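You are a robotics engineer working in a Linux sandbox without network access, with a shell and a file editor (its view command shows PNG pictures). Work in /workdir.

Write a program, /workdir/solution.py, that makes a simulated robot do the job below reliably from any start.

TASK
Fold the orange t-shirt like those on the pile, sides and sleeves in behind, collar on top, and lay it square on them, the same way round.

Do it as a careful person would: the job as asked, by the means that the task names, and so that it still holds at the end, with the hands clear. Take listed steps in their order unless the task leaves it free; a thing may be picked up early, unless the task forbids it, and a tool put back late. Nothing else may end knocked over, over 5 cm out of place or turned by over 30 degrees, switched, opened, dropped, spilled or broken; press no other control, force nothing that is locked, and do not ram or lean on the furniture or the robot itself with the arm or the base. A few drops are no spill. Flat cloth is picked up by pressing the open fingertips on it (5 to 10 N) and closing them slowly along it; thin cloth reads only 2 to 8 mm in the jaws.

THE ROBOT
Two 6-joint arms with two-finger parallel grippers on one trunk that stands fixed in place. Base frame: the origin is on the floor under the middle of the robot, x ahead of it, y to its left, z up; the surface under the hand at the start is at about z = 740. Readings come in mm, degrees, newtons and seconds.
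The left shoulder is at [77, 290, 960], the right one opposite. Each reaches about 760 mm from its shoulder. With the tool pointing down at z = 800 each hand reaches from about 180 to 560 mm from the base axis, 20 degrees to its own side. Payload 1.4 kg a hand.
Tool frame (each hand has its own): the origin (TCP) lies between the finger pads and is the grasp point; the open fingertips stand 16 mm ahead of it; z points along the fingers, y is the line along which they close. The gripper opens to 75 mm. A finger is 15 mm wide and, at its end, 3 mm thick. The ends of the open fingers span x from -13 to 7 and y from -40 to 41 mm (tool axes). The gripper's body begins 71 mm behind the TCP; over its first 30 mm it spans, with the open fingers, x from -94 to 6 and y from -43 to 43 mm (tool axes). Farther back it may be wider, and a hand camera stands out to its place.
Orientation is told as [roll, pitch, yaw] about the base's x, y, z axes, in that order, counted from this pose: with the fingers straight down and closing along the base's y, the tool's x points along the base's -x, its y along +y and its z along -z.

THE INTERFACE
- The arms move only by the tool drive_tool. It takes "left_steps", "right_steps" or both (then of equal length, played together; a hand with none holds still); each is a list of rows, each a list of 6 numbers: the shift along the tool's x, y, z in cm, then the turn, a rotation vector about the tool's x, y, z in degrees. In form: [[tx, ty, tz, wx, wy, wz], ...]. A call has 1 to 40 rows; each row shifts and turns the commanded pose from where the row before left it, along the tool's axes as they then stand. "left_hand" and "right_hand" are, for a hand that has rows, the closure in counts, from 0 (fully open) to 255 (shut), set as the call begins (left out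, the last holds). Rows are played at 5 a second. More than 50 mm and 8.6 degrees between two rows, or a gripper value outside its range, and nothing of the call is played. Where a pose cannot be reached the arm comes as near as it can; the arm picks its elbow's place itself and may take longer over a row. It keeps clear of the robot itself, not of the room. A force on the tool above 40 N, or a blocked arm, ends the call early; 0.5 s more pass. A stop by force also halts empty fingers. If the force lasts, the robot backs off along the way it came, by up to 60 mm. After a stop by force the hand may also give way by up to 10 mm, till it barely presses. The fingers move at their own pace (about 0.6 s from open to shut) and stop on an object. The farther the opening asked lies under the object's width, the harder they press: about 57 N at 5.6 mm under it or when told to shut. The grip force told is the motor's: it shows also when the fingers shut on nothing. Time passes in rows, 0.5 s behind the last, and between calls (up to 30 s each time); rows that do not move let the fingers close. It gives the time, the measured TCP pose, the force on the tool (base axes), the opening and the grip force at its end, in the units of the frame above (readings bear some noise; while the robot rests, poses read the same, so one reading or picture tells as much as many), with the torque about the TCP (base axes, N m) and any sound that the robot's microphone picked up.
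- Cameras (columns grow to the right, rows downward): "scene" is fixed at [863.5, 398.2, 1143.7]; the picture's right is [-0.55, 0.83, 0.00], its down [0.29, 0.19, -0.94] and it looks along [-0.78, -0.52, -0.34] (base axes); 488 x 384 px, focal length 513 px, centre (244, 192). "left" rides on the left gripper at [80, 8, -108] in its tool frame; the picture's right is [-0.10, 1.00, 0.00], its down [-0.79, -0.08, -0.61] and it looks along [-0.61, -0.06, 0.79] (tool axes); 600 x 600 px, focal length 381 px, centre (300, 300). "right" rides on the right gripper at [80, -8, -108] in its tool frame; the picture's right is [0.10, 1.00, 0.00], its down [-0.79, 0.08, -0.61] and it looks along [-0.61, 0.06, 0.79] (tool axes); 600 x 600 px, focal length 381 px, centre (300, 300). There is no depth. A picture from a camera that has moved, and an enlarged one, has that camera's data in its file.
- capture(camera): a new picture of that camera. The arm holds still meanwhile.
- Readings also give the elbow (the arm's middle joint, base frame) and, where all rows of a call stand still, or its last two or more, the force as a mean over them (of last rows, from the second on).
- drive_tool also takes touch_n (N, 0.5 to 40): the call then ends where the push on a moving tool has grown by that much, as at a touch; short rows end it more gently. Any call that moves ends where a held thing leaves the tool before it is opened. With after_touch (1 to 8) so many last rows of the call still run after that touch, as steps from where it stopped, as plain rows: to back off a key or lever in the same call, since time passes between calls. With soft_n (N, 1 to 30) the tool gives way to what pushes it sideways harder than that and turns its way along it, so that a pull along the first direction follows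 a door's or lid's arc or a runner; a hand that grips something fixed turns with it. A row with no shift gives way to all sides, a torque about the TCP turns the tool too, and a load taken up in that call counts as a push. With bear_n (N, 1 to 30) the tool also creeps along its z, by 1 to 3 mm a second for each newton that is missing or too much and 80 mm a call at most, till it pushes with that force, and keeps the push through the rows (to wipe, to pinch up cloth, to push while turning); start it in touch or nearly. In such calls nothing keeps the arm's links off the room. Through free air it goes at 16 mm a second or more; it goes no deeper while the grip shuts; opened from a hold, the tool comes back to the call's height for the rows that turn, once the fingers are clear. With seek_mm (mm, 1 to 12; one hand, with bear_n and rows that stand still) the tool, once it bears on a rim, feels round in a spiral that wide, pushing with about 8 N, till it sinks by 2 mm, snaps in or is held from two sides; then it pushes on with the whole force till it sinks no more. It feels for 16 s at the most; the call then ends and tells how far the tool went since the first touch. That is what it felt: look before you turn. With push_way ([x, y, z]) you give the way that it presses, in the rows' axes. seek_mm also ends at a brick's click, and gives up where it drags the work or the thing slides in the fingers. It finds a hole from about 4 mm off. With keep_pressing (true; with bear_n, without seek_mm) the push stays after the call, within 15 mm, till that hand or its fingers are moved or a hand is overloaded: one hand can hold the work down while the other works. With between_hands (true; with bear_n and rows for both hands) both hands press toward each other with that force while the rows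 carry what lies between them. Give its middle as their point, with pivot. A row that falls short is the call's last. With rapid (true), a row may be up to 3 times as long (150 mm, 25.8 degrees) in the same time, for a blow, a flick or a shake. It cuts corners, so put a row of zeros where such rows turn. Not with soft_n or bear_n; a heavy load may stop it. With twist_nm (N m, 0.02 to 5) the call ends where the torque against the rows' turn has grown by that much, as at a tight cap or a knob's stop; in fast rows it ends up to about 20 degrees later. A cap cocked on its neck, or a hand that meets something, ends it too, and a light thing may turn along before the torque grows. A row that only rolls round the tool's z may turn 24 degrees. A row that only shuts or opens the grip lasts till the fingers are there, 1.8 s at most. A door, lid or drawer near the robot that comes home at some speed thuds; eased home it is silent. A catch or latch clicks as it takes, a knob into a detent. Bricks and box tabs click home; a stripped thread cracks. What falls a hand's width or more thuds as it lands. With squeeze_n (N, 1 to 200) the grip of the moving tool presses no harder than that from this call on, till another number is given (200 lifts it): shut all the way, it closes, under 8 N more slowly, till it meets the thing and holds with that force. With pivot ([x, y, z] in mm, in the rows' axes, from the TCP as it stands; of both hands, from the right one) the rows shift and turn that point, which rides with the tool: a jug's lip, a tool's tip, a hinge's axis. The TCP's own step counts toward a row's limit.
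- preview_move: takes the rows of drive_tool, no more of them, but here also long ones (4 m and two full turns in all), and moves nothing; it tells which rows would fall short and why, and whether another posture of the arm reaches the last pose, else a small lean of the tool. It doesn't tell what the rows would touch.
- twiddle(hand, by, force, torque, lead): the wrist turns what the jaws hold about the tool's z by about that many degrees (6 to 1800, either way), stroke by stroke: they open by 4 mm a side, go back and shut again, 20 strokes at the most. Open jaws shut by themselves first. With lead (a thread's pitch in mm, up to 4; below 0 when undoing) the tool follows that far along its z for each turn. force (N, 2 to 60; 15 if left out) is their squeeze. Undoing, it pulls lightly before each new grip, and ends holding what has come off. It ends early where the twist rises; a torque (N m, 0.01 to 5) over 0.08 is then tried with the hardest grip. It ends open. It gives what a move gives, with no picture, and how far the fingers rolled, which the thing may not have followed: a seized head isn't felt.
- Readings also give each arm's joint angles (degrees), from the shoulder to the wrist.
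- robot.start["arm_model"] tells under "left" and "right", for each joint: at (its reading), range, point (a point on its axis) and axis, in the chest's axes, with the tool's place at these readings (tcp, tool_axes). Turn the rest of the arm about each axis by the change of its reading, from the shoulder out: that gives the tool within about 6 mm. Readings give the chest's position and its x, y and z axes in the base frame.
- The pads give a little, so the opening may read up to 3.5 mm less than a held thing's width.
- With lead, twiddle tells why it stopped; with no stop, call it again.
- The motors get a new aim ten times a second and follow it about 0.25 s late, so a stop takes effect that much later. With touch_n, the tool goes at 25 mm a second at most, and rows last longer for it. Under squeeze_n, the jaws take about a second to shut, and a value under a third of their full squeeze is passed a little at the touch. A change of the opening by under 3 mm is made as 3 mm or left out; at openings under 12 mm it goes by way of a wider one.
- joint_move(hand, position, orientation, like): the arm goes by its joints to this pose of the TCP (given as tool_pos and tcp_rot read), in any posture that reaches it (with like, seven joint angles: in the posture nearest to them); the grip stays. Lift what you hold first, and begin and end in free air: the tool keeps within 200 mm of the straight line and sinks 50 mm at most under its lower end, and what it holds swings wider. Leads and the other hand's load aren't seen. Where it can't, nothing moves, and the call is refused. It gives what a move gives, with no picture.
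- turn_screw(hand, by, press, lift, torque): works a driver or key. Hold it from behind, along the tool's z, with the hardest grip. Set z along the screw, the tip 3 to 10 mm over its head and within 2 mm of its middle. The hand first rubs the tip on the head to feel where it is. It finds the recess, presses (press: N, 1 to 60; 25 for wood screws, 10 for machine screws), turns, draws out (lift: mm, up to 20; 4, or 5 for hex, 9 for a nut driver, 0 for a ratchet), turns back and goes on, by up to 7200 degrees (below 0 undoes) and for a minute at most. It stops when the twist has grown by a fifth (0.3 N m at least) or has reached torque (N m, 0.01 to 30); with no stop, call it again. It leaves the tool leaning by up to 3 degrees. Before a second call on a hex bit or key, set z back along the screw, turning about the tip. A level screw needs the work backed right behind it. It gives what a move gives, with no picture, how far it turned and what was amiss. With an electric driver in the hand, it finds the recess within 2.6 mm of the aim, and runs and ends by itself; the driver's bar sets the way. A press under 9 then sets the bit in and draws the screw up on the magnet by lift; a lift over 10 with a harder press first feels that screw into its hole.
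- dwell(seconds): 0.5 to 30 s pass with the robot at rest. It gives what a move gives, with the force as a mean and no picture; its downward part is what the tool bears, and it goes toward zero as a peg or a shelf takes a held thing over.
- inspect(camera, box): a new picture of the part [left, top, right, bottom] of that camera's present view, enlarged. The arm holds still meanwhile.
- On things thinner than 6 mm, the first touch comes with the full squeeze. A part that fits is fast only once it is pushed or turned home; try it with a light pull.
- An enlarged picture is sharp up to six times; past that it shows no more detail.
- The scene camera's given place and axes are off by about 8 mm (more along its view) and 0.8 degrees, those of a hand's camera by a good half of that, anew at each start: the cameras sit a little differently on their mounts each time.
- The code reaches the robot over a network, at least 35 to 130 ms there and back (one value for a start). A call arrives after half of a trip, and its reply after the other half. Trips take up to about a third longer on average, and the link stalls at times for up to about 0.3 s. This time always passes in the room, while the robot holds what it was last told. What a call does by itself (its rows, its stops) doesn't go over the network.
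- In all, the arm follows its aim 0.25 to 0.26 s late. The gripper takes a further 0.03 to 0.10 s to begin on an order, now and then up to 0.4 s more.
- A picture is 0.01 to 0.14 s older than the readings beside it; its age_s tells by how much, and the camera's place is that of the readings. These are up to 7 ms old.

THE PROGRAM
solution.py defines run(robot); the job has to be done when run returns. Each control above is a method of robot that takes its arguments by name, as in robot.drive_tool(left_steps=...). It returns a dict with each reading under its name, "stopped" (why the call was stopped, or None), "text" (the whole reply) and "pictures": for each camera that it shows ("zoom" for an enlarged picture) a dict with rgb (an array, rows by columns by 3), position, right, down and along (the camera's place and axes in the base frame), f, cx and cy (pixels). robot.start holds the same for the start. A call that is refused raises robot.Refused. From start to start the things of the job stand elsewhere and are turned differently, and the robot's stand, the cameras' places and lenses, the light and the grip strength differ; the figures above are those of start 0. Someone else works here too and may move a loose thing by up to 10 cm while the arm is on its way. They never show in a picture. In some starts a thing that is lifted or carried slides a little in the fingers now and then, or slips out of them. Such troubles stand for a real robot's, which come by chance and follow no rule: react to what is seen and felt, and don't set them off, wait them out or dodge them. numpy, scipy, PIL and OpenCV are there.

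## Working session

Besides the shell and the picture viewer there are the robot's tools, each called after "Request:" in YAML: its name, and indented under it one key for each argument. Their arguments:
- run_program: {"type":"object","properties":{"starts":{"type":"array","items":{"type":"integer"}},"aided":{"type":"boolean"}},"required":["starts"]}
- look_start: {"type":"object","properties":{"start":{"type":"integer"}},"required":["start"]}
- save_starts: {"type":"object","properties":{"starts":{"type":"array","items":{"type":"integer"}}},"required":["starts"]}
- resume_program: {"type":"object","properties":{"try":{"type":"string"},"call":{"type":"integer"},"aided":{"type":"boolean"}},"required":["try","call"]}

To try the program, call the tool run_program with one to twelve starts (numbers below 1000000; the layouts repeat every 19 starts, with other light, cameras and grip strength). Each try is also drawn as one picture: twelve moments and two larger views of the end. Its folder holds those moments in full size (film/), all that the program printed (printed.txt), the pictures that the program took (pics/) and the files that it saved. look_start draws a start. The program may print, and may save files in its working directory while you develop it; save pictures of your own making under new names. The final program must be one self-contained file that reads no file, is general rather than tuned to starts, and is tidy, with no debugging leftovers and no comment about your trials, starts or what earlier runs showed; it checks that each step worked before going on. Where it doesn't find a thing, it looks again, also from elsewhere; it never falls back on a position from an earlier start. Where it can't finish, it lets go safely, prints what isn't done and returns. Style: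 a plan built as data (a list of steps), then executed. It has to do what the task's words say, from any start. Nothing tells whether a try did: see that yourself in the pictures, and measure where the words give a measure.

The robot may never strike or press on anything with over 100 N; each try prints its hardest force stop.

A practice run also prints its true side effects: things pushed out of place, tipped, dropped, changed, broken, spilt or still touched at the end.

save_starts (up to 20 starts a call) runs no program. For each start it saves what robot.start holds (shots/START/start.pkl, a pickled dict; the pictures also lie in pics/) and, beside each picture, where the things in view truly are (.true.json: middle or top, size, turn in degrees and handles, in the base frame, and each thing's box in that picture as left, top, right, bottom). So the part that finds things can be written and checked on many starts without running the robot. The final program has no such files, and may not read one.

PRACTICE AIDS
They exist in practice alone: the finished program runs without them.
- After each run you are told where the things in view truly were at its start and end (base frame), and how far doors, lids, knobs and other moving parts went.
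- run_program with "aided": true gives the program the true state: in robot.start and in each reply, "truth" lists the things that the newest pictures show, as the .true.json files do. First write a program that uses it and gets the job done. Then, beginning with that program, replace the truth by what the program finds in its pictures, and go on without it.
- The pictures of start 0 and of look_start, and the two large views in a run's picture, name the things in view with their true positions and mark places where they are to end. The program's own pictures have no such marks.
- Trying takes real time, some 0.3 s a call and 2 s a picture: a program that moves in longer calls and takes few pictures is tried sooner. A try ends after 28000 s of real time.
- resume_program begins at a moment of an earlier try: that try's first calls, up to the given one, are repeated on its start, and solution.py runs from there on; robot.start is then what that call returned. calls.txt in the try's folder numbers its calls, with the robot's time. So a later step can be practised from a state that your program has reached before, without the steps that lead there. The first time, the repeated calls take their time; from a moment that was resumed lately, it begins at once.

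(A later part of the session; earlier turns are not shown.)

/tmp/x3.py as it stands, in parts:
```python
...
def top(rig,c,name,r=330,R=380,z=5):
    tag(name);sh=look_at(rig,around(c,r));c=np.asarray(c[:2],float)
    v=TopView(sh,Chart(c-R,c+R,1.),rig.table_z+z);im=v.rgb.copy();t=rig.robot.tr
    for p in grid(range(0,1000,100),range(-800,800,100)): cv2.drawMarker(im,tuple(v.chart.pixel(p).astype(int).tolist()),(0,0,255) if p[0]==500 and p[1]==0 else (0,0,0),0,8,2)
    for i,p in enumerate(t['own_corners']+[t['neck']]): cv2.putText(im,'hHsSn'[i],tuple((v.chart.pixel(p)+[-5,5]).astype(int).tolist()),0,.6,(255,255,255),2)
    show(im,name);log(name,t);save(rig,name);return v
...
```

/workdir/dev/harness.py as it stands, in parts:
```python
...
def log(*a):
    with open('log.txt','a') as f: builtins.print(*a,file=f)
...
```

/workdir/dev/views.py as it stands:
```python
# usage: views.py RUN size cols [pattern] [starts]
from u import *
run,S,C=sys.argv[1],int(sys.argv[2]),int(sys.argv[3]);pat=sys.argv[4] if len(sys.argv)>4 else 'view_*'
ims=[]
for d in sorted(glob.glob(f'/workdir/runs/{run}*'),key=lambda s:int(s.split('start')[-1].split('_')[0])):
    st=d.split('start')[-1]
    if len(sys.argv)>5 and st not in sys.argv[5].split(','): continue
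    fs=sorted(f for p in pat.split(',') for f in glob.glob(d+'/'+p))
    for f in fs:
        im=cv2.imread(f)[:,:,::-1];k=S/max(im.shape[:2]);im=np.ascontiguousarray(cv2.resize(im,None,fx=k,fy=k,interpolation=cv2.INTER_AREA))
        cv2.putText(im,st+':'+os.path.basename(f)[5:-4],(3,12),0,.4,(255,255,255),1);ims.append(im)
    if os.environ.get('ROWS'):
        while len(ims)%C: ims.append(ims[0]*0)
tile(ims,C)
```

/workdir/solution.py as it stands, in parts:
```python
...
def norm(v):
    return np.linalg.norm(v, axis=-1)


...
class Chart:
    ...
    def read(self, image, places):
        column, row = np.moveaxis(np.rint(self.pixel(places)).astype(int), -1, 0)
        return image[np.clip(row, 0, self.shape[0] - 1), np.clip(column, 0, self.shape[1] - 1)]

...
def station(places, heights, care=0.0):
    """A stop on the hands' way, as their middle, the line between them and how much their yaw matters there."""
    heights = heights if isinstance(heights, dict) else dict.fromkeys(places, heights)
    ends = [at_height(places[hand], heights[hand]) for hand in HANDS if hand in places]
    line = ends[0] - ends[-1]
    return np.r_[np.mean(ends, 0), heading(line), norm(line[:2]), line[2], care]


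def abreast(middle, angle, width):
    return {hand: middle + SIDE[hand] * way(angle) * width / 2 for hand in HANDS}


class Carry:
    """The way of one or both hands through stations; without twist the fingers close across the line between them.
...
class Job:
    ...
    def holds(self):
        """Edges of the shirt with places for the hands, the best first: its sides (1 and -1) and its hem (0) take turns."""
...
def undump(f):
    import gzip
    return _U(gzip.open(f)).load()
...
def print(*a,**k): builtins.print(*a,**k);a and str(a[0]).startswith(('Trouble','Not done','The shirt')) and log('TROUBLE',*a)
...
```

Request:
run_program:
  starts: [40,41,43,46,47,39,49,55]
  aided: true

```text
start 40: the program ran to its end; ended at 299 s after 154 calls; force stops 0; side effects: none; picture: runs/027_start40/film.png
truly, at the start (base frame, mm): orange t-shirt middle [483.0, 260.0, 766.0], its own corners (two of the hem, then the upper outer ends) [[502.0, 256.0, 741.0], [461.0, 308.0, 741.0], [434.0, 341.0, 745.0], [559.0, 196.0, 741.0]], the middle of its top edge [467.0, 374.0, 741.0], 24% lying open; folded orange t-shirt middle [513.0, -203.0, 771.0], turned -89.0 degrees; folded orange t-shirt middle [511.0, -200.0, 750.0], turned -91.0 degrees
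truly, at the end (base frame, mm): orange t-shirt middle [516.0, 195.0, 747.0], its own corners (two of the hem, then the upper outer ends) [[664.0, 32.0, 747.0], [766.0, 196.0, 742.0], [501.0, 319.0, 741.0], [385.0, 101.0, 741.0]], the middle of its top edge [335.0, 296.0, 742.0], 75% lying open; folded orange t-shirt middle [513.0, -203.0, 771.0], turned -89.0 degrees; folded orange t-shirt middle [511.0, -200.0, 750.0], turned -91.0 degrees
Trouble: a move was cut short: stopped in row 15 (right hand): the arm was blocked; the commanded pose is now the measured one

start 41: the program ran to its end; ended at 237 s after 111 calls; force stops 0; side effects: none; picture: runs/027_start41/film.png
truly, at the start (base frame, mm): orange t-shirt middle [537.0, 170.0, 766.0], its own corners (two of the hem, then the upper outer ends) [[556.0, 166.0, 741.0], [514.0, 218.0, 741.0], [488.0, 251.0, 745.0], [613.0, 106.0, 741.0]], the middle of its top edge [521.0, 283.0, 741.0], 24% lying open; folded orange t-shirt middle [463.0, -253.0, 771.0], turned -89.0 degrees; folded orange t-shirt middle [461.0, -250.0, 750.0], turned -91.0 degrees
truly, at the end (base frame, mm): orange t-shirt middle [450.0, -244.0, 795.0], its own corners (two of the hem, then the upper outer ends) [[514.0, -191.0, 799.0], [514.0, -306.0, 784.0], [512.0, -211.0, 785.0], [505.0, -221.0, 789.0]], the middle of its top edge [574.0, -236.0, 783.0], 31% lying open; folded orange t-shirt middle [463.0, -253.0, 771.0], turned -89.0 degrees; folded orange t-shirt middle [461.0, -250.0, 750.0], turned -91.0 degrees

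start 43: the program ran to its end; ended at 299 s after 145 calls; force stops 0; side effects: none; picture: runs/027_start43/film.png
truly, at the start (base frame, mm): orange t-shirt middle [443.0, 48.0, 766.0], its own corners (two of the hem, then the upper outer ends) [[459.0, 39.0, 741.0], [434.0, 101.0, 741.0], [418.0, 140.0, 745.0], [497.0, -35.0, 741.0]], the middle of its top edge [460.0, 161.0, 741.0], 24% lying open; folded orange t-shirt middle [463.0, -353.0, 771.0], turned -89.0 degrees; folded orange t-shirt middle [461.0, -350.0, 750.0], turned -91.0 degrees
truly, at the end (base frame, mm): orange t-shirt middle [505.0, 98.0, 750.0], its own corners (two of the hem, then the upper outer ends) [[274.0, 95.0, 742.0], [325.0, 26.0, 748.0], [604.0, 150.0, 745.0], [609.0, 101.0, 741.0]], the middle of its top edge [692.0, 156.0, 744.0], 54% lying open

start 46: the program ran to its end; ended at 322 s after 155 calls; force stops 0; side effects: none; picture: runs/027_start46/film.png
truly, at the start (base frame, mm): orange t-shirt middle [474.0, 18.0, 766.0], its own corners (two of the hem, then the upper outer ends) [[493.0, 15.0, 741.0], [448.0, 64.0, 741.0], [419.0, 95.0, 745.0], [554.0, -41.0, 741.0]], the middle of its top edge [451.0, 130.0, 741.0], 24% lying open; folded orange t-shirt middle [463.0, -353.0, 771.0], turned -89.0 degrees; folded orange t-shirt middle [461.0, -350.0, 750.0], turned -91.0 degrees
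truly, at the end (base frame, mm): orange t-shirt middle [600.0, 83.0, 748.0], its own corners (two of the hem, then the upper outer ends) [[603.0, -174.0, 748.0], [502.0, 45.0, 742.0], [732.0, 300.0, 753.0], [416.0, -1.0, 742.0]], the middle of its top edge [539.0, 227.0, 742.0], 58% lying open; folded orange t-shirt middle [463.0, -353.0, 771.0], turned -89.0 degrees
Trouble: the left hand holds no cloth

start 47: the program ran to its end; ended at 321 s after 165 calls; force stops 0; side effects: none; picture: runs/027_start47/film.png
truly, at the start (base frame, mm): orange t-shirt middle [473.0, 46.0, 766.0], its own corners (two of the hem, then the upper outer ends) [[488.0, 35.0, 741.0], [473.0, 100.0, 741.0], [462.0, 141.0, 745.0], [515.0, -43.0, 741.0]], the middle of its top edge [506.0, 156.0, 741.0], 24% lying open; folded orange t-shirt middle [513.0, -303.0, 771.0], turned -89.0 degrees; folded orange t-shirt middle [511.0, -300.0, 750.0], turned -91.0 degrees
truly, at the end (base frame, mm): orange t-shirt middle [522.0, 136.0, 748.0], its own corners (two of the hem, then the upper outer ends) [[300.0, 134.0, 742.0], [334.0, 46.0, 741.0], [603.0, 207.0, 745.0], [632.0, 133.0, 741.0]], the middle of its top edge [714.0, 168.0, 742.0], 50% lying open

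start 39: the program ran to its end; ended at 329 s after 152 calls; force stops 0; side effects: none; picture: runs/027_start39/film.png
truly, at the start (base frame, mm): orange t-shirt middle [482.0, 164.0, 766.0], its own corners (two of the hem, then the upper outer ends) [[495.0, 178.0, 741.0], [429.0, 169.0, 741.0], [387.0, 162.0, 745.0], [576.0, 196.0, 741.0]], the middle of its top edge [376.0, 208.0, 741.0], 24% lying open
truly, at the end (base frame, mm): orange t-shirt middle [408.0, 297.0, 747.0], its own corners (two of the hem, then the upper outer ends) [[306.0, 115.0, 742.0], [420.0, 97.0, 742.0], [617.0, 278.0, 744.0], [430.0, 417.0, 744.0]], the middle of its top edge [450.0, 481.0, 742.0], 73% lying open

start 49: the program ran to its end; ended at 222 s after 142 calls; force stops 0; side effects: none; picture: runs/027_start49/film.png
truly, at the start (base frame, mm): orange t-shirt middle [415.0, -329.0, 766.0], its own corners (two of the hem, then the upper outer ends) [[422.0, -346.0, 741.0], [441.0, -282.0, 741.0], [452.0, -241.0, 745.0], [407.0, -428.0, 741.0]], the middle of its top edge [498.0, -249.0, 741.0], 24% lying open; folded orange t-shirt middle [148.0, -577.0, 771.0], turned -134.0 degrees; folded orange t-shirt middle [150.0, -573.0, 750.0], turned -136.0 degrees
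truly, at the end (base frame, mm): orange t-shirt middle [531.0, -174.0, 748.0], its own corners (two of the hem, then the upper outer ends) [[547.0, -386.0, 742.0], [723.0, -249.0, 756.0], [616.0, -36.0, 741.0], [301.0, -261.0, 748.0]], the middle of its top edge [421.0, -34.0, 742.0], 77% lying open
Trouble: the pile is not to be seen
Trouble: the pile is not to be seen
Trouble: the pile is not to be seen
Trouble: the pile is not to be seen
Trouble: the pile is not to be seen
Trouble: a move was cut short: stopped in row 1 (left hand): the arm was blocked; the commanded pose is now the measured one

start 55: the program ran to its end; ended at 327 s after 152 calls; force stops 0; side effects: none; picture: runs/027_start55/film.png
truly, at the start (base frame, mm): orange t-shirt middle [401.0, 89.0, 766.0], its own corners (two of the hem, then the upper outer ends) [[420.0, 91.0, 741.0], [366.0, 130.0, 741.0], [331.0, 154.0, 745.0], [491.0, 49.0, 741.0]], the middle of its top edge [354.0, 194.0, 741.0], 24% lying open
truly, at the end (base frame, mm): orange t-shirt middle [722.0, -212.0, 805.0], its own corners (two of the hem, then the upper outer ends) [[772.0, -150.0, 798.0], [760.0, -214.0, 794.0], [772.0, -194.0, 812.0], [744.0, -96.0, 783.0]], the middle of its top edge [833.0, -171.0, 783.0], 25% lying open
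```

```bash
cd /workdir; cat > dev/folds.sh <<'E'
cd /workdir; for d in $(ls -d runs/$1* | sort -t t -k3 -n); do echo == $d; grep -h -A1 "^LOOK [0-9]* \(first\|second\)" $d/log.txt | grep -v '^--' | paste - - | sed 's/front.*open//; s/top.*band/b/; s/\. / /g; s/\.\]/]/g; s/  */ /g; s/\[ /[/g; s/LOOK //; s/ mid//' | cut -c1-220;  grep -h '^TROUBLE\|^PACKET' $d/log.txt | sed 's/\. / /g; s/\.\]/]/g; s/  */ /g; s/\[ /[/g'; grep -A70 ^X3 $d/log.txt | grep PICKED; done
E
sh dev/folds.sh 027; cd dev; ROWS=1 python3 views.py 027 210 9 'view_*spread*,view_*first*,view_*second*'
```

```text
== runs/027_start39
61 first_ [444.2 142.3] 16 0.85 b 1 	 ends [15 392] [5 401] [16 427] [11 424] [25 423] edges [-161 176] [-193 187] [-159 162] [-155 160] [-91 147] pr [155.1 -2.2]
76 first_ [491.7 162.2] 15 0.75 b 1 	 ends [12 425] [5 428] [17 428] [3 429] [7 429] edges [-182 90] [-231 89] [-161 85] [-158 86] [-149 89] pr [147.3 -5.2]
88 second [517.7 153.8] 14 0.52 b 0 	 ends [8 424] [5 422] [19 421] [22 423] [22 423] edges [-86 91] [-87 85] [-88 88] [-86 84] [-86 87] pr [144.7 -21.8]
135 first_ [504 178.1] 12 0.72 b 1 	 ends [14 431] [7 432] [14 433] [4 432] [5 366] edges [-177 89] [-228 84] [-156 80] [-150 73] [-150 65] pr [151.5 0.4]
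== runs/027_start40
TROUBLE Trouble: a move was cut short: stopped in row 15 (right hand): the arm was blocked; the commanded pose is now the measured one
== runs/027_start41
86 first_ [466.8 141.3] 16 0.74 b 1 	 ends [12 432] [7 432] [15 434] [1 417] [3 425] edges [-180 87] [-227 88] [-160 85] [-155 83] [-155 87] pr [154.9 -4.7]
97 second [475.7 131.9] 15 0.5 b 1 	 ends [1 429] [-3 430] [15 423] [12 419] [14 418] edges [-83 87] [-85 83] [-87 86] [-87 85] [-86 89] pr [150.1 -16.8]
PACKET x3 [431.4 -272.3] 4.0 ends [17 236] [9 244] [18 251] [8 242] [12 239] edges [-97 105] [-96 113] [-100 109] [-99 111] [-90 112]
PICKED [6.5, 6.6]
== runs/027_start43
103 first_ [472.8 109.9] 25 0.71 b 0 	 ends [19 395] [11 401] [9 417] [4 428] [6 425] edges [-150 81] [-225 85] [-158 88] [-180 86] [-117 85] pr [157.5 -0.6]
131 first_ [466.1 118.5] 15 0.74 b 1 	 ends [20 406] [14 411] [8 424] [7 431] [13 431] edges [-156 87] [-228 82] [-163 84] [-191 86] [-140 89] pr [157.7 -0.9]
145 second [477.9 104.5] 15 0.54 b 1 	 ends [0 422] [2 424] [5 426] [9 426] [19 427] edges [-86 100] [-93 92] [-90 84] [-90 93] [-91 97] pr [147 -8.8]
== runs/027_start46
TROUBLE Trouble: the left hand holds no cloth
== runs/027_start47
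154 first_ [486.8 137.5] 15 0.76 b 1 	 ends [14 430] [2 431] [13 433] [3 422] [8 419] edges [-178 93] [-231 88] [-161 86] [-161 88] [-158 91] pr [153 0.4]
165 second [496 131.4] 14 0.5 b 1 	 ends [-4 427] [-5 427] [14 424] [14 421] [18 417] edges [-83 92] [-89 85] [-88 86] [-83 82] [-79 85] pr [143.5 -13 ]
== runs/027_start49
TROUBLE Trouble: the pile is not to be seen
TROUBLE Trouble: the pile is not to be seen
TROUBLE Trouble: the pile is not to be seen
TROUBLE Trouble: the pile is not to be seen
TROUBLE Trouble: the pile is not to be seen
TROUBLE Trouble: a move was cut short: stopped in row 1 (left hand): the arm was blocked; the commanded pose is now the measured one
== runs/027_start55
113 first_ [471.5 130.5] 18 0.72 b 1 	 ends [17 410] [3 413] [4 427] [6 435] [11 436] edges [-159 81] [-234 89] [-137 92] [-177 87] [-154 81] pr [155.7 0.2]
124 second [483.7 131 ] 16 0.52 b 1 	 ends [3 431] [-1 431] [-1 432] [1 429] [7 393] edges [-86 86] [-91 89] [-87 94] [-86 85] [-88 72] pr [145.7 -0.8]
PACKET x3 [454.8 118.2] 13.0 ends [11 217] [8 225] [4 230] [15 225] [23 221] edges [-90 101] [-95 116] [-95 107] [-93 102] [-93 106]
PACKET one [717.8 -216.3] 32.0 ends [nan nan] [28 232] [12 239] [3 253] [0 255] edges [-59 135] [-70 137] [-74 132] [-73 121] [-73 108]
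PICKED [6.4, 6.1]
PICKED [6.4]
```

View /workdir/pics/a.png

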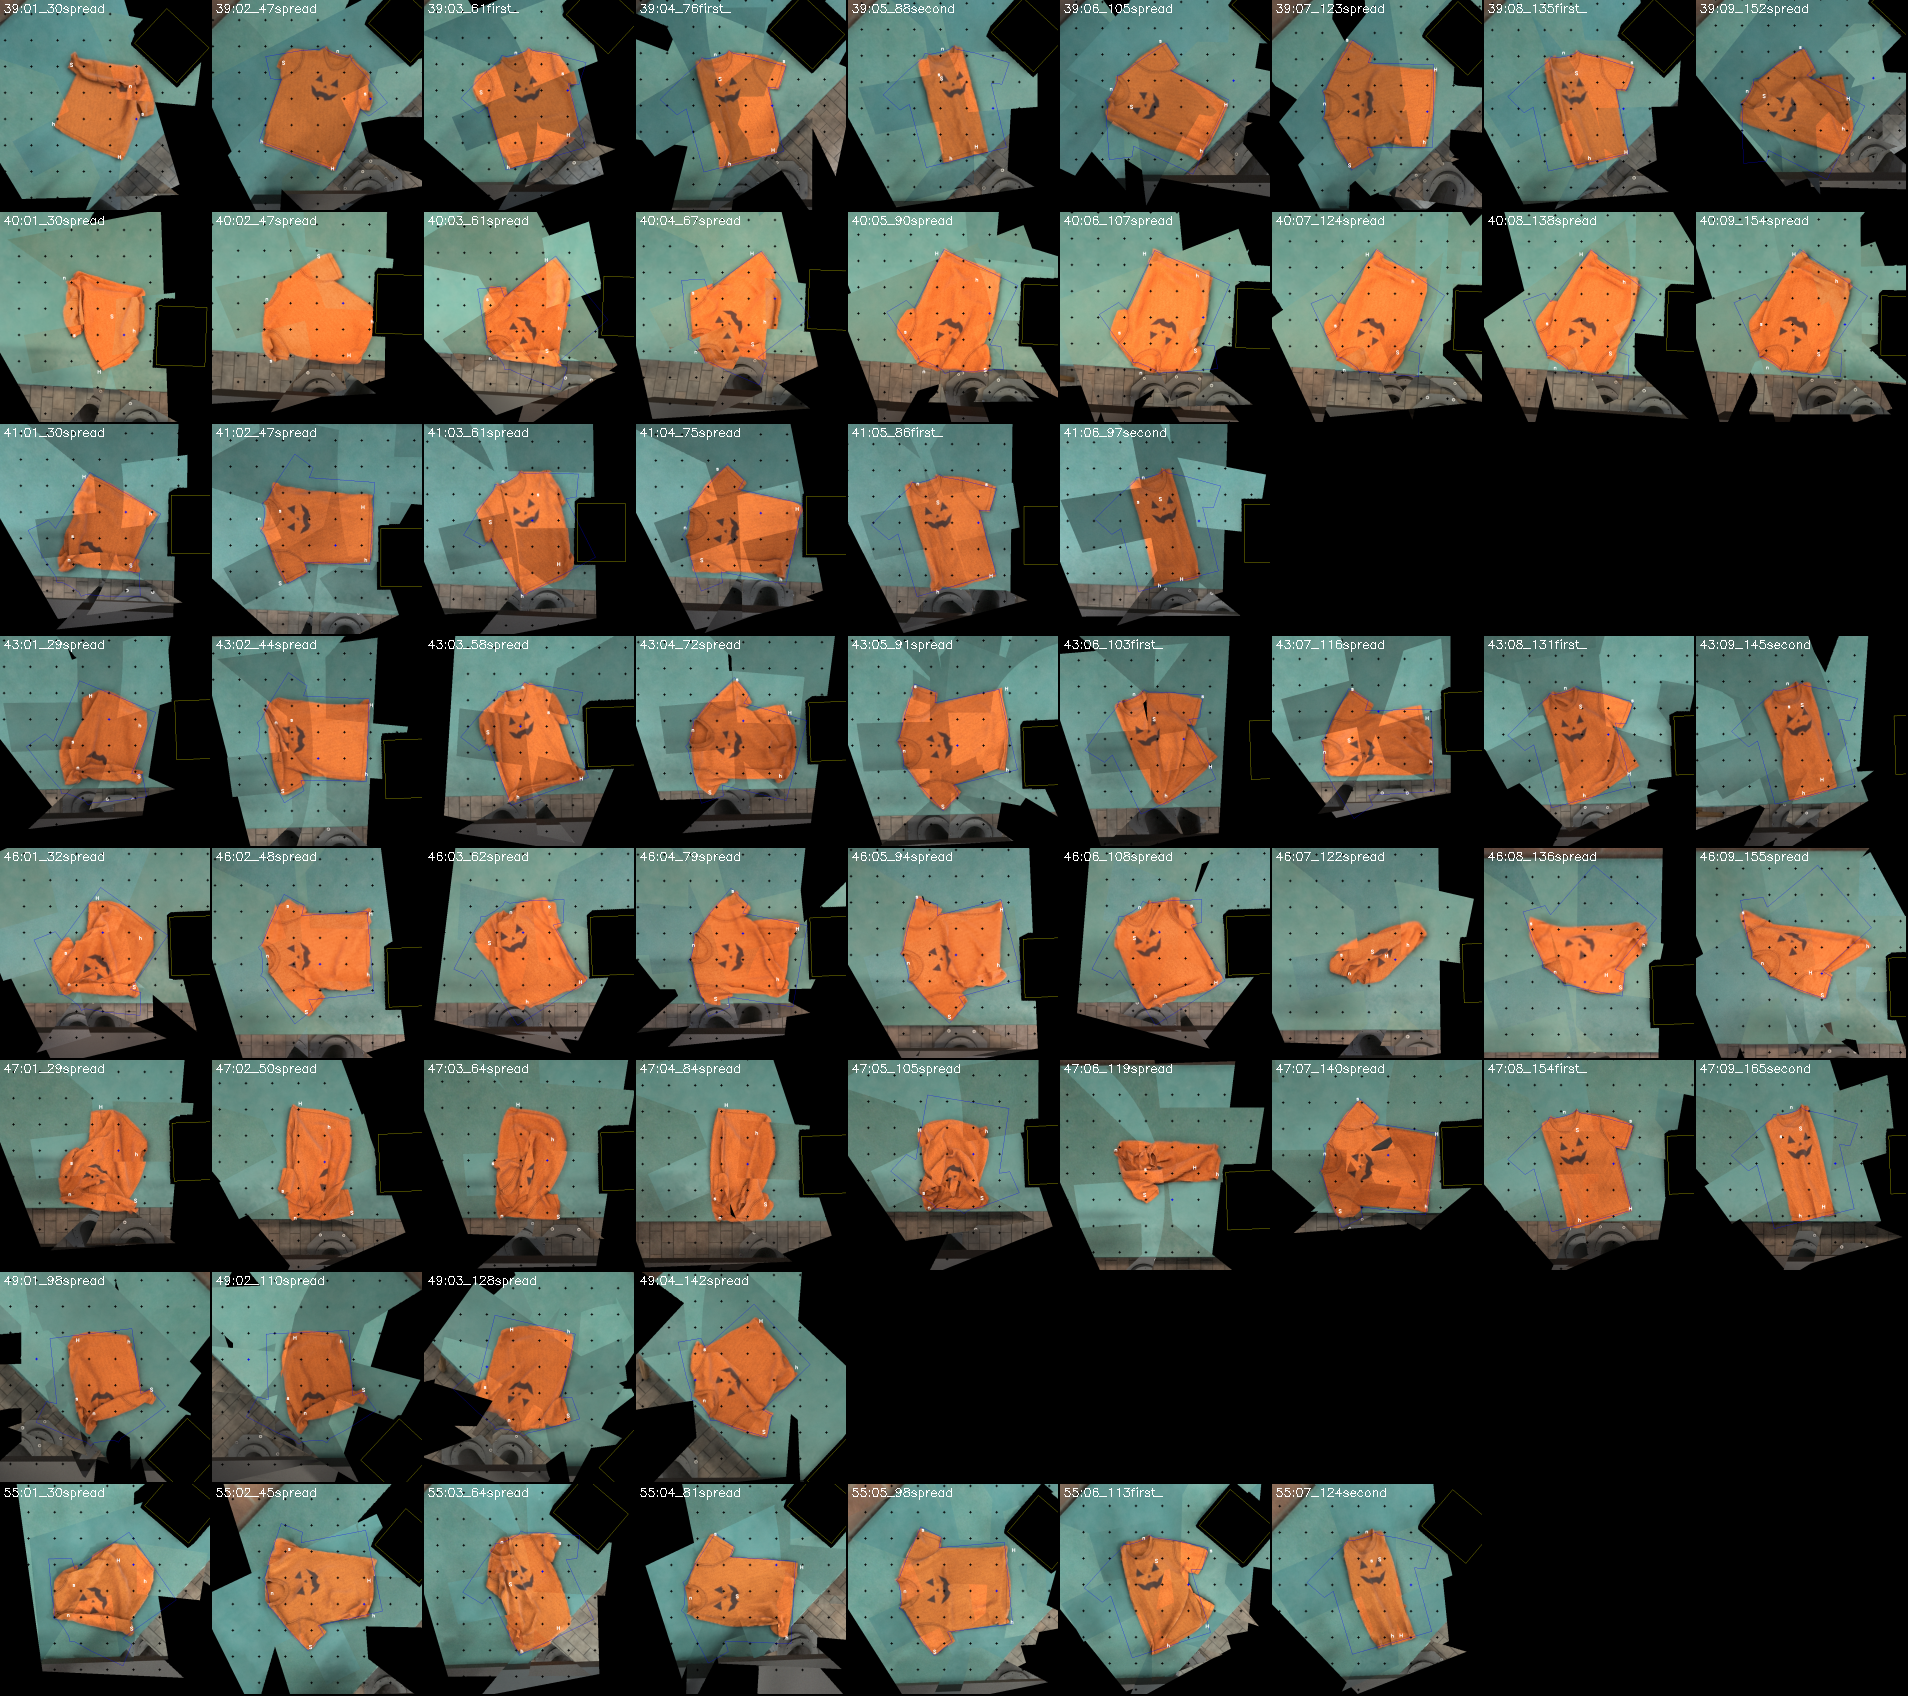

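```bash
cd /workdir; cat > dev/lg.sh <<'E'
# usage: lg.sh RUN_startN from to  -> log between call numbers
awk -v a=$2 -v b=$3 '/^[0-9]+ real/{n=$1} n>=a-3&&n<=b&&!(/^[0-9]+ real/&&n<a)' /workdir/runs/$1/log.txt | sed 's/real [0-9]* //; s/  */ /g; s/\[ /[/g; s/miss \[[^]]*\] //g' | cut -c1-${W:-200}
E
sh dev/lg.sh 027_start43 92 100; sh dev/lg.sh 027_start41 76 83 | grep -A9 CARRY;  sh dev/lg.sh 027_start55 99 108 | grep -A9 CARRY; sh dev/lg.sh 027_start40 62 63; grep -B8 blocked runs/027_start49/log.txt | cut -c1-250 | head -9; cd dev; python3 views.py 027 380 4 'view_*x3*,view_*ps*,view_*one*'
```

```text
LOOK 91 spread mid [514.5 13. ] 103 front 1 print 0.98 open 0.92 top 766.0 held [-1] band 1 
 ends [14. 429.] [3. 429.] [10. 423.] [16. 411.] [23. 407.] edges [-160. 169.] [-227. 232.] [-155. 154.] [-156. 145.] [-157. 147.] pr [159. 0.2]
## first_side real 983
CARRY cost 17.3 [(1, ('left', 'right'))]
 [399 153 741 88 8] [476 -169 741 103 16]
 [434 175 841 73 8] [518 -174 841 88 24]
 [481 195 1106 13 38] [569 -172 1106 43 55]
 [698 -111 1106 -27 95] [365 -219 1106 18 31]
 [713 -101 1066 -28 95] [362 -209 1066 17 24]
 [664 101 911 2 55] [305 -7 911 17 8]
 [644 173 833 2 38] [283 64 833 2 0]
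 [624 244 754 17 31] [263 136 754 -13 -15]
92 sim 182.7 | l29 [401 150 803 88 0] F [0.5 -1.6 0.2] w 44.0 | r29 [482 -172 808 104 16] F [-3.2 -1. -0.3] w 44.0
93 sim 183.6 | l2 [398 153 771 88 8] F [-1.1 1.1 1. ] w 44.0 | r2 [485 -171 779 104 16] F [0.1 -1. 0.4] w 44.0
94 sim 185.0 | l4 [401 150 743 88 8] F [-0.6 -0.1 4.5] w 44.0 | r4 [474 -174 741 104 16] F [-1.8 -0.4 6.5] w 44.0
95 sim 186.9 | l1 [401 150 743 88 8] F [0.4 0.3 6.3] w 3.5 | r1 [471 -174 741 104 16] F [-1.1 -0.4 6.1] w 2.2
96 sim 187.9 | l2 [399 151 754 88 8] F [0.8 -0.8 -0.6] w 3.5 | r2 [480 -173 757 104 16] F [1. 0.8 -0.7] w 2.0
PICKED [3.5, 2.0]
97 sim 196.6 | l40 [630 208 792 15 36] F [-0.2 -0.2 -0.2] w 3.3 | r40 [279 105 788 -12 -11] F [-2.1 -2.6 0.5] w 2.2
98 sim 197.3 | l1 [621 236 759 15 31] F [-2.4 -1.1 1.8] w 3.3 | r1 [272 129 757 -12 -11] F [-1.2 -3.2 0.2] w 2.2
99 sim 198.3 | l1 [623 237 760 15 31] F [-2.1 0.3 0.6] w 20.5 | r1 [272 130 757 -12 -12] F [-0.3 -0.3 -0.1] w 20.0
100 sim 199.2 | l2 [623 237 812 15 31] F [1.9 -1.1 -0.7] w 20.5 | r2 [267 126 806 -13 -12] F [0.7 0.6 -0.9] w 20.0
CARRY cost 13.9 [(1, ('left', 'right'))]
 [374 255 743 80 8] [313 -81 743 80 0]
 [416 260 843 80 8] [350 -103 843 80 0]
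 [466 259 1108 20 38] [397 -122 1108 50 38]
 [706 -96 1108 -26 95] [363 -213 1108 4 31]
 [722 -87 1068 -27 95] [360 -203 1068 3 24]
 [671 115 913 3 55] [304 -1 913 3 0]
 [651 187 835 3 38] [282 71 835 3 0]
 [631 259 756 18 31] [262 142 756 -12 -15]
76 sim 158.8 | l22 [374 255 798 80 8] F [0.1 -0.6 0.6] w 43.7 | r22 [313 -81 800 79 0] F [-0.6 -0.4 0.6] w 44.0
CARRY cost 17.1 [(1, ('left', 'right'))]
 [412 323 739 96 16] [450 -25 739 96 8]
 [450 341 839 96 16] [491 -35 839 81 24]
 [499 355 1104 51 55] [542 -39 1104 51 55]
 [704 -102 1104 -27 95] [350 -213 1104 3 31]
 [717 -92 1064 -28 95] [348 -204 1064 2 24]
 [669 109 909 1 55] [291 -2 909 1 0]
 [649 182 831 1 38] [269 70 831 1 0]
 [628 253 752 16 31] [249 141 752 -29 -30]
99 sim 211.2 | l23 [413 322 794 96 16] F [-0.2 0.7 0.5] w 44.1 | r23 [452 -25 798 96 8] F [0.8 0.9 0.3] w 43.8
LOOK 61 spread mid [431.9 116.7] 129 front 1 print 0.97 open 0.64 top 781.0 held [None] band 0 
 ends [7. 412.] [7. 406.] [10. 359.] [48. 300.] [62. 293.] edges [-140. 66.] [-214. 142.] [-160. 118.] [-161. 54.] [-158. -19.] pr [153.3 -15.1]
## spread real 756
CARRY cost 5.1 [(1, ('left', 'right'))]
 [515 306 739 25 8] [636 42 739 25 44]
 [515 306 889 25 16] [636 42 889 10 55]
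 [430 200 1204 0 55] [430 -70 1204 15 55]
62 sim 120.8 stopped in row 15 (right hand): the arm was blocked; the commanded pose is now the measure | l15 [512 307 795 25 8] F [-0.5 -0.2 -0.2] w 35.9 | r15 [627 35 767 25 41] F [-2.3 -0.9 -0.4] w
TROUBLE Trouble: a move was cut short: stopped in row 15 (right hand): the arm was blocked; the commanded pose is now the measured one
63 sim 121.5 | l1 [512 308 795 25 8] F [-0.1 -0.1 0.5] w 35.9 | r1 [638 42 792 25 44] F [-2.4 -1.8 -0.3] w 35.6 stops so far: 1
##   spread real 477
CARRY cost 6.9 [(1, ('left', 'right'))]
    [ 561 -145  742  -26   44] [ 574 -337  742    4   16]
    [ 561 -145  892  -26   55] [ 574 -337  892    4   24]
    [ 430   61 1207  -15   55] [ 430 -111 1207   15   55]
99 real 483 sim 135.1  | l20 [ 548 -132  792  -11   54] miss [ 14 -13   6] F [-2.5  3.3 -0.4] w 35.7 | r20 [ 573 -339  791    4   16] miss [1 2 6] F [-3.6  0.3 -0.5] w 36.0
100 real 486 sim 136.3  | l3 [ 547 -131  760  -26   43] miss [ 14 -14   6] F [-2.5  2.5  0.1] w 35.7 | r3 [ 575 -341  765    4   16] miss [-1  4  1] F [2.  0.5 0.6] w 36.0
101 real 496 sim 137.7  | l4 [ 551 -138  735  -26   43] miss [ -2   0 -26] F [-1.3  1.2 14.1] w 35.7 | r4 [ 571 -340  740    4   16] miss [-12   8 -16] F [-3.   0.2  6.8] w 36.0
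102 real 508 sim 139.3 stopped in row 1 (left hand): the arm was blocked; the commanded pose is now the measured  | l1 [ 553 -150  744  -27   46] miss [ -4  12 -35] F [-2.5  0.3 12.8] w 2.6 | r1 [ 573 -338  743    4   16] miss [-14   5 -19] F [-1.8  
```

View /workdir/pics/a.png

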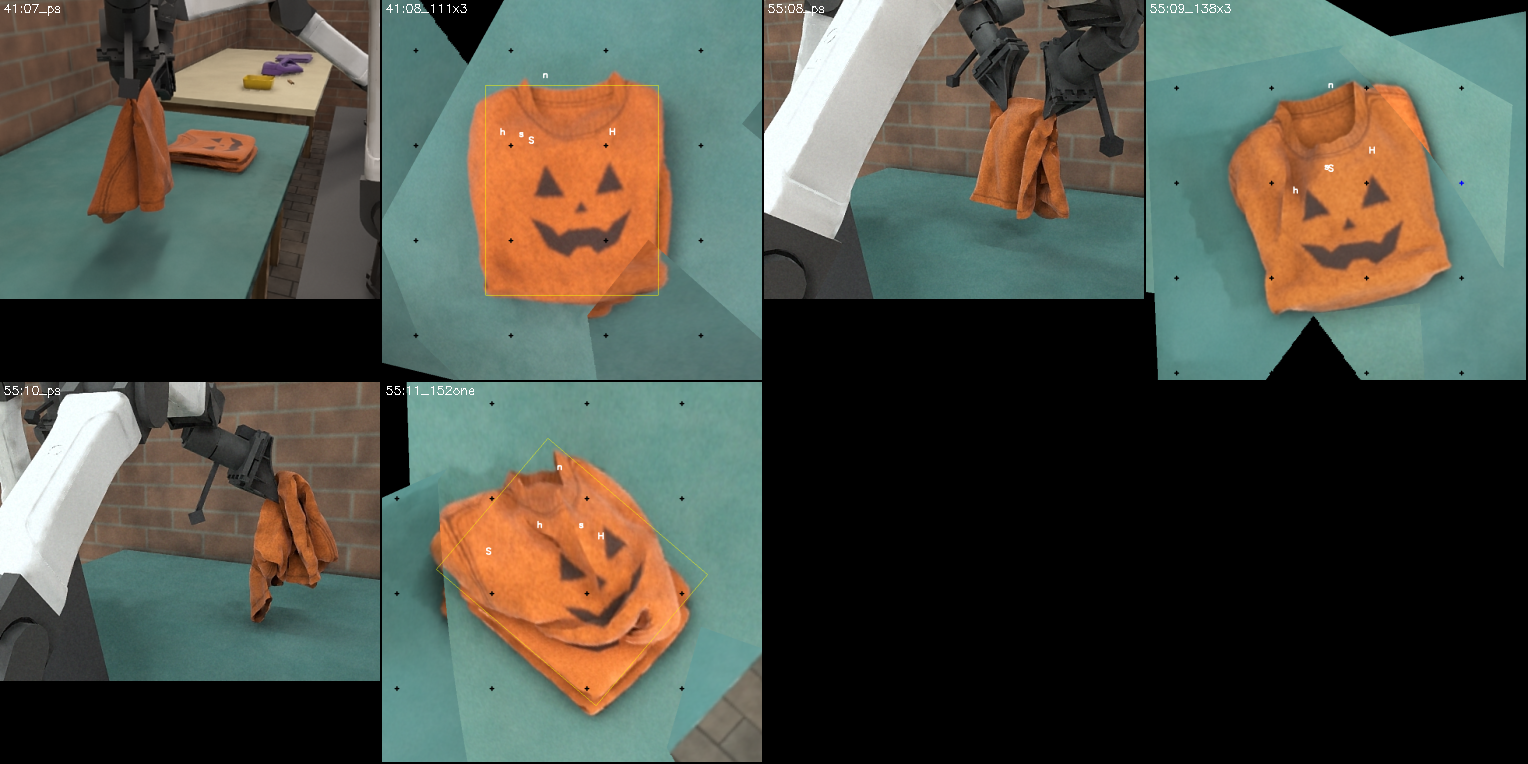

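```bash
cd /workdir; cat > dev/t15.py <<'E'
import os,glob,sys;os.chdir('/tmp')
exec(open('/workdir/solution.py').read());print=builtins.print
for r,c in (('41',47),('43',44),('46',48),('55',45),('40',90),('47',29),('39',47)):
    j,_,tr=undump(f'/workdir/runs/027_start{r}/state_{c:03d}.pkl');print(r,j.shirt.frame and j.shirt.frame.angle,j.shirt.print_score,j.edges_held)
    z=j.z;above=np.array([430.,55])
    for n,(e,pl) in enumerate(j.holds()):
        try: o=Carry([station(pl,z,1),station(pl,z+150,.1),station(abreast(above,90,norm(pl['left']-pl['right'])-20),z+465,.5)],j.pile.floor,90).cost
        except Trouble as t: o=t
        print('  ',e,pl['left'],pl['right'],o)
        if not isinstance(o,Trouble): break
E
python3 dev/t15.py; sh dev/lg.sh 027_start43 117 117 | grep -A9 CARRY | tail -9; sh dev/lg.sh 027_start49 1 14; cd dev; python3 views.py 027_start49 300 5 'shot_00*,shot_010*'
```

```text
41 86.78781230191333 0.9495291113853455 [None, -1]
   0 [ 455.2 -115.3] [ 673.5 -118.5] the hands would wring the cloth or meet each other
   0 [ 455.2 -115.3] [ 643.8 -122. ] 16.891877411350418
43 88.20666054479 0.9019836187362671 [None, -1]
   0 [ 438.7 -162.1] [ 699.4 -174.9] 29.67341442048653
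46 94.76013800440558 0.9398680925369263 [None, -1]
   0 [ 434.2 -169.3] [ 685.9 -168.9] the arms would be in each other's way
   0 [ 422.1 -142.9] [ 685.9 -168.9] 16.975852354843987
55 101.76174159927967 0.9232932925224304 [None, -1]
   0 [472.1   0.5] [656.4 -19.9] 13.783172837829541
40 154.02994190505007 0.8898082971572876 [None, None, None, -1, 0]
   0 [718.1 162.8] [634.9 -23.7] 8.05388297686907
47 None 0.5951176285743713 [None]
   None [632.9  86.6] [577.6 -57.7] 10.37894884223111
39 -20.86105474711269 0.9767913222312927 [None, None]
   1 [669.5 304. ] [315.3 321.8] the hands would wring the cloth or meet each other
   1 [649.4 326.2] [315.3 321.8] the hands would wring the cloth or meet each other
   1 [672.3 275. ] [315.3 321.8] the hands would wring the cloth or meet each other
   1 [669.5 304. ] [304.1 294. ] the hands would wring the cloth or meet each other
   1 [622.4 331.2] [315.3 321.8] the hands would wring the cloth or meet each other
   1 [649.4 326.2] [304.1 294. ] the hands would wring the cloth or meet each other
   0 [339.1 387.4] [250.8 145. ] 5.6916867351455815
 [262 165 742 92 -15] [272 -184 742 92 -15]
 [302 181 842 77 0] [313 -196 842 92 -15]
 [352 192 1107 17 38] [363 -203 1107 47 38]
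 [693 -119 1107 -28 95] [348 -223 1107 17 31]
 [708 -109 1067 -29 95] [345 -214 1067 16 24]
 [667 93 912 0 55] [288 -11 912 15 0]
 [648 165 834 0 38] [267 60 834 0 -15]
 [627 236 755 15 31] [246 131 755 -15 -30]
117 sim 242.4 | l24 [264 164 801 92 -15] F [1.5 0.2 0.2] w 44.0 | r24 [280 -190 797 92 -15] F [-0.2 0. 0.7] w 44.7
## survey real 0
1 sim 4.9 | l21 [354 227 1156 -147 -38] F [-0.6 -0.7 -0.3] w 75.1 | r21 [356 -227 1161 147 -39] F [0.6 0.6 2.5] w 75.1
4 sim 7.2 | l6 [390 270 1110 -131 -36] F [-1.5 2. -2.4] w 75.1 | r6 [247 -53 1182 179 -38] F [-0.2 0.9 1.6] w 75.1
7 sim 10.2 | l10 [194 80 1227 -173 -10] F [-0.5 0.6 1. ] w 75.1 | r10 [347 -170 1084 148 -41] F [0.1 -1.1 0.7] w 75.1
10 sim 12.8 | l4 [217 65 1267 -174 -25] F [0.3 0.3 -0.9] w 75.1 | r4 [363 -245 1109 133 -25] F [0.1 0.8 0.2] w 75.1
TROUBLE Trouble: the pile is not to be seen
13 sim 14.7 | l1 [216 67 1266 -173 -24] F [0.3 0.5 -1.5] w 36.0 | r1 [362 -244 1112 133 -25] F [-0.2 -0.1 -0.9] w 36.0
## survey real 23
14 sim 17.0 | l8 [357 225 1156 -147 -38] F [-0.2 0.9 -0.1] w 75.1 | r8 [356 -228 1158 147 -38] F [0.3 0.1 -0.2] w 75.1
```

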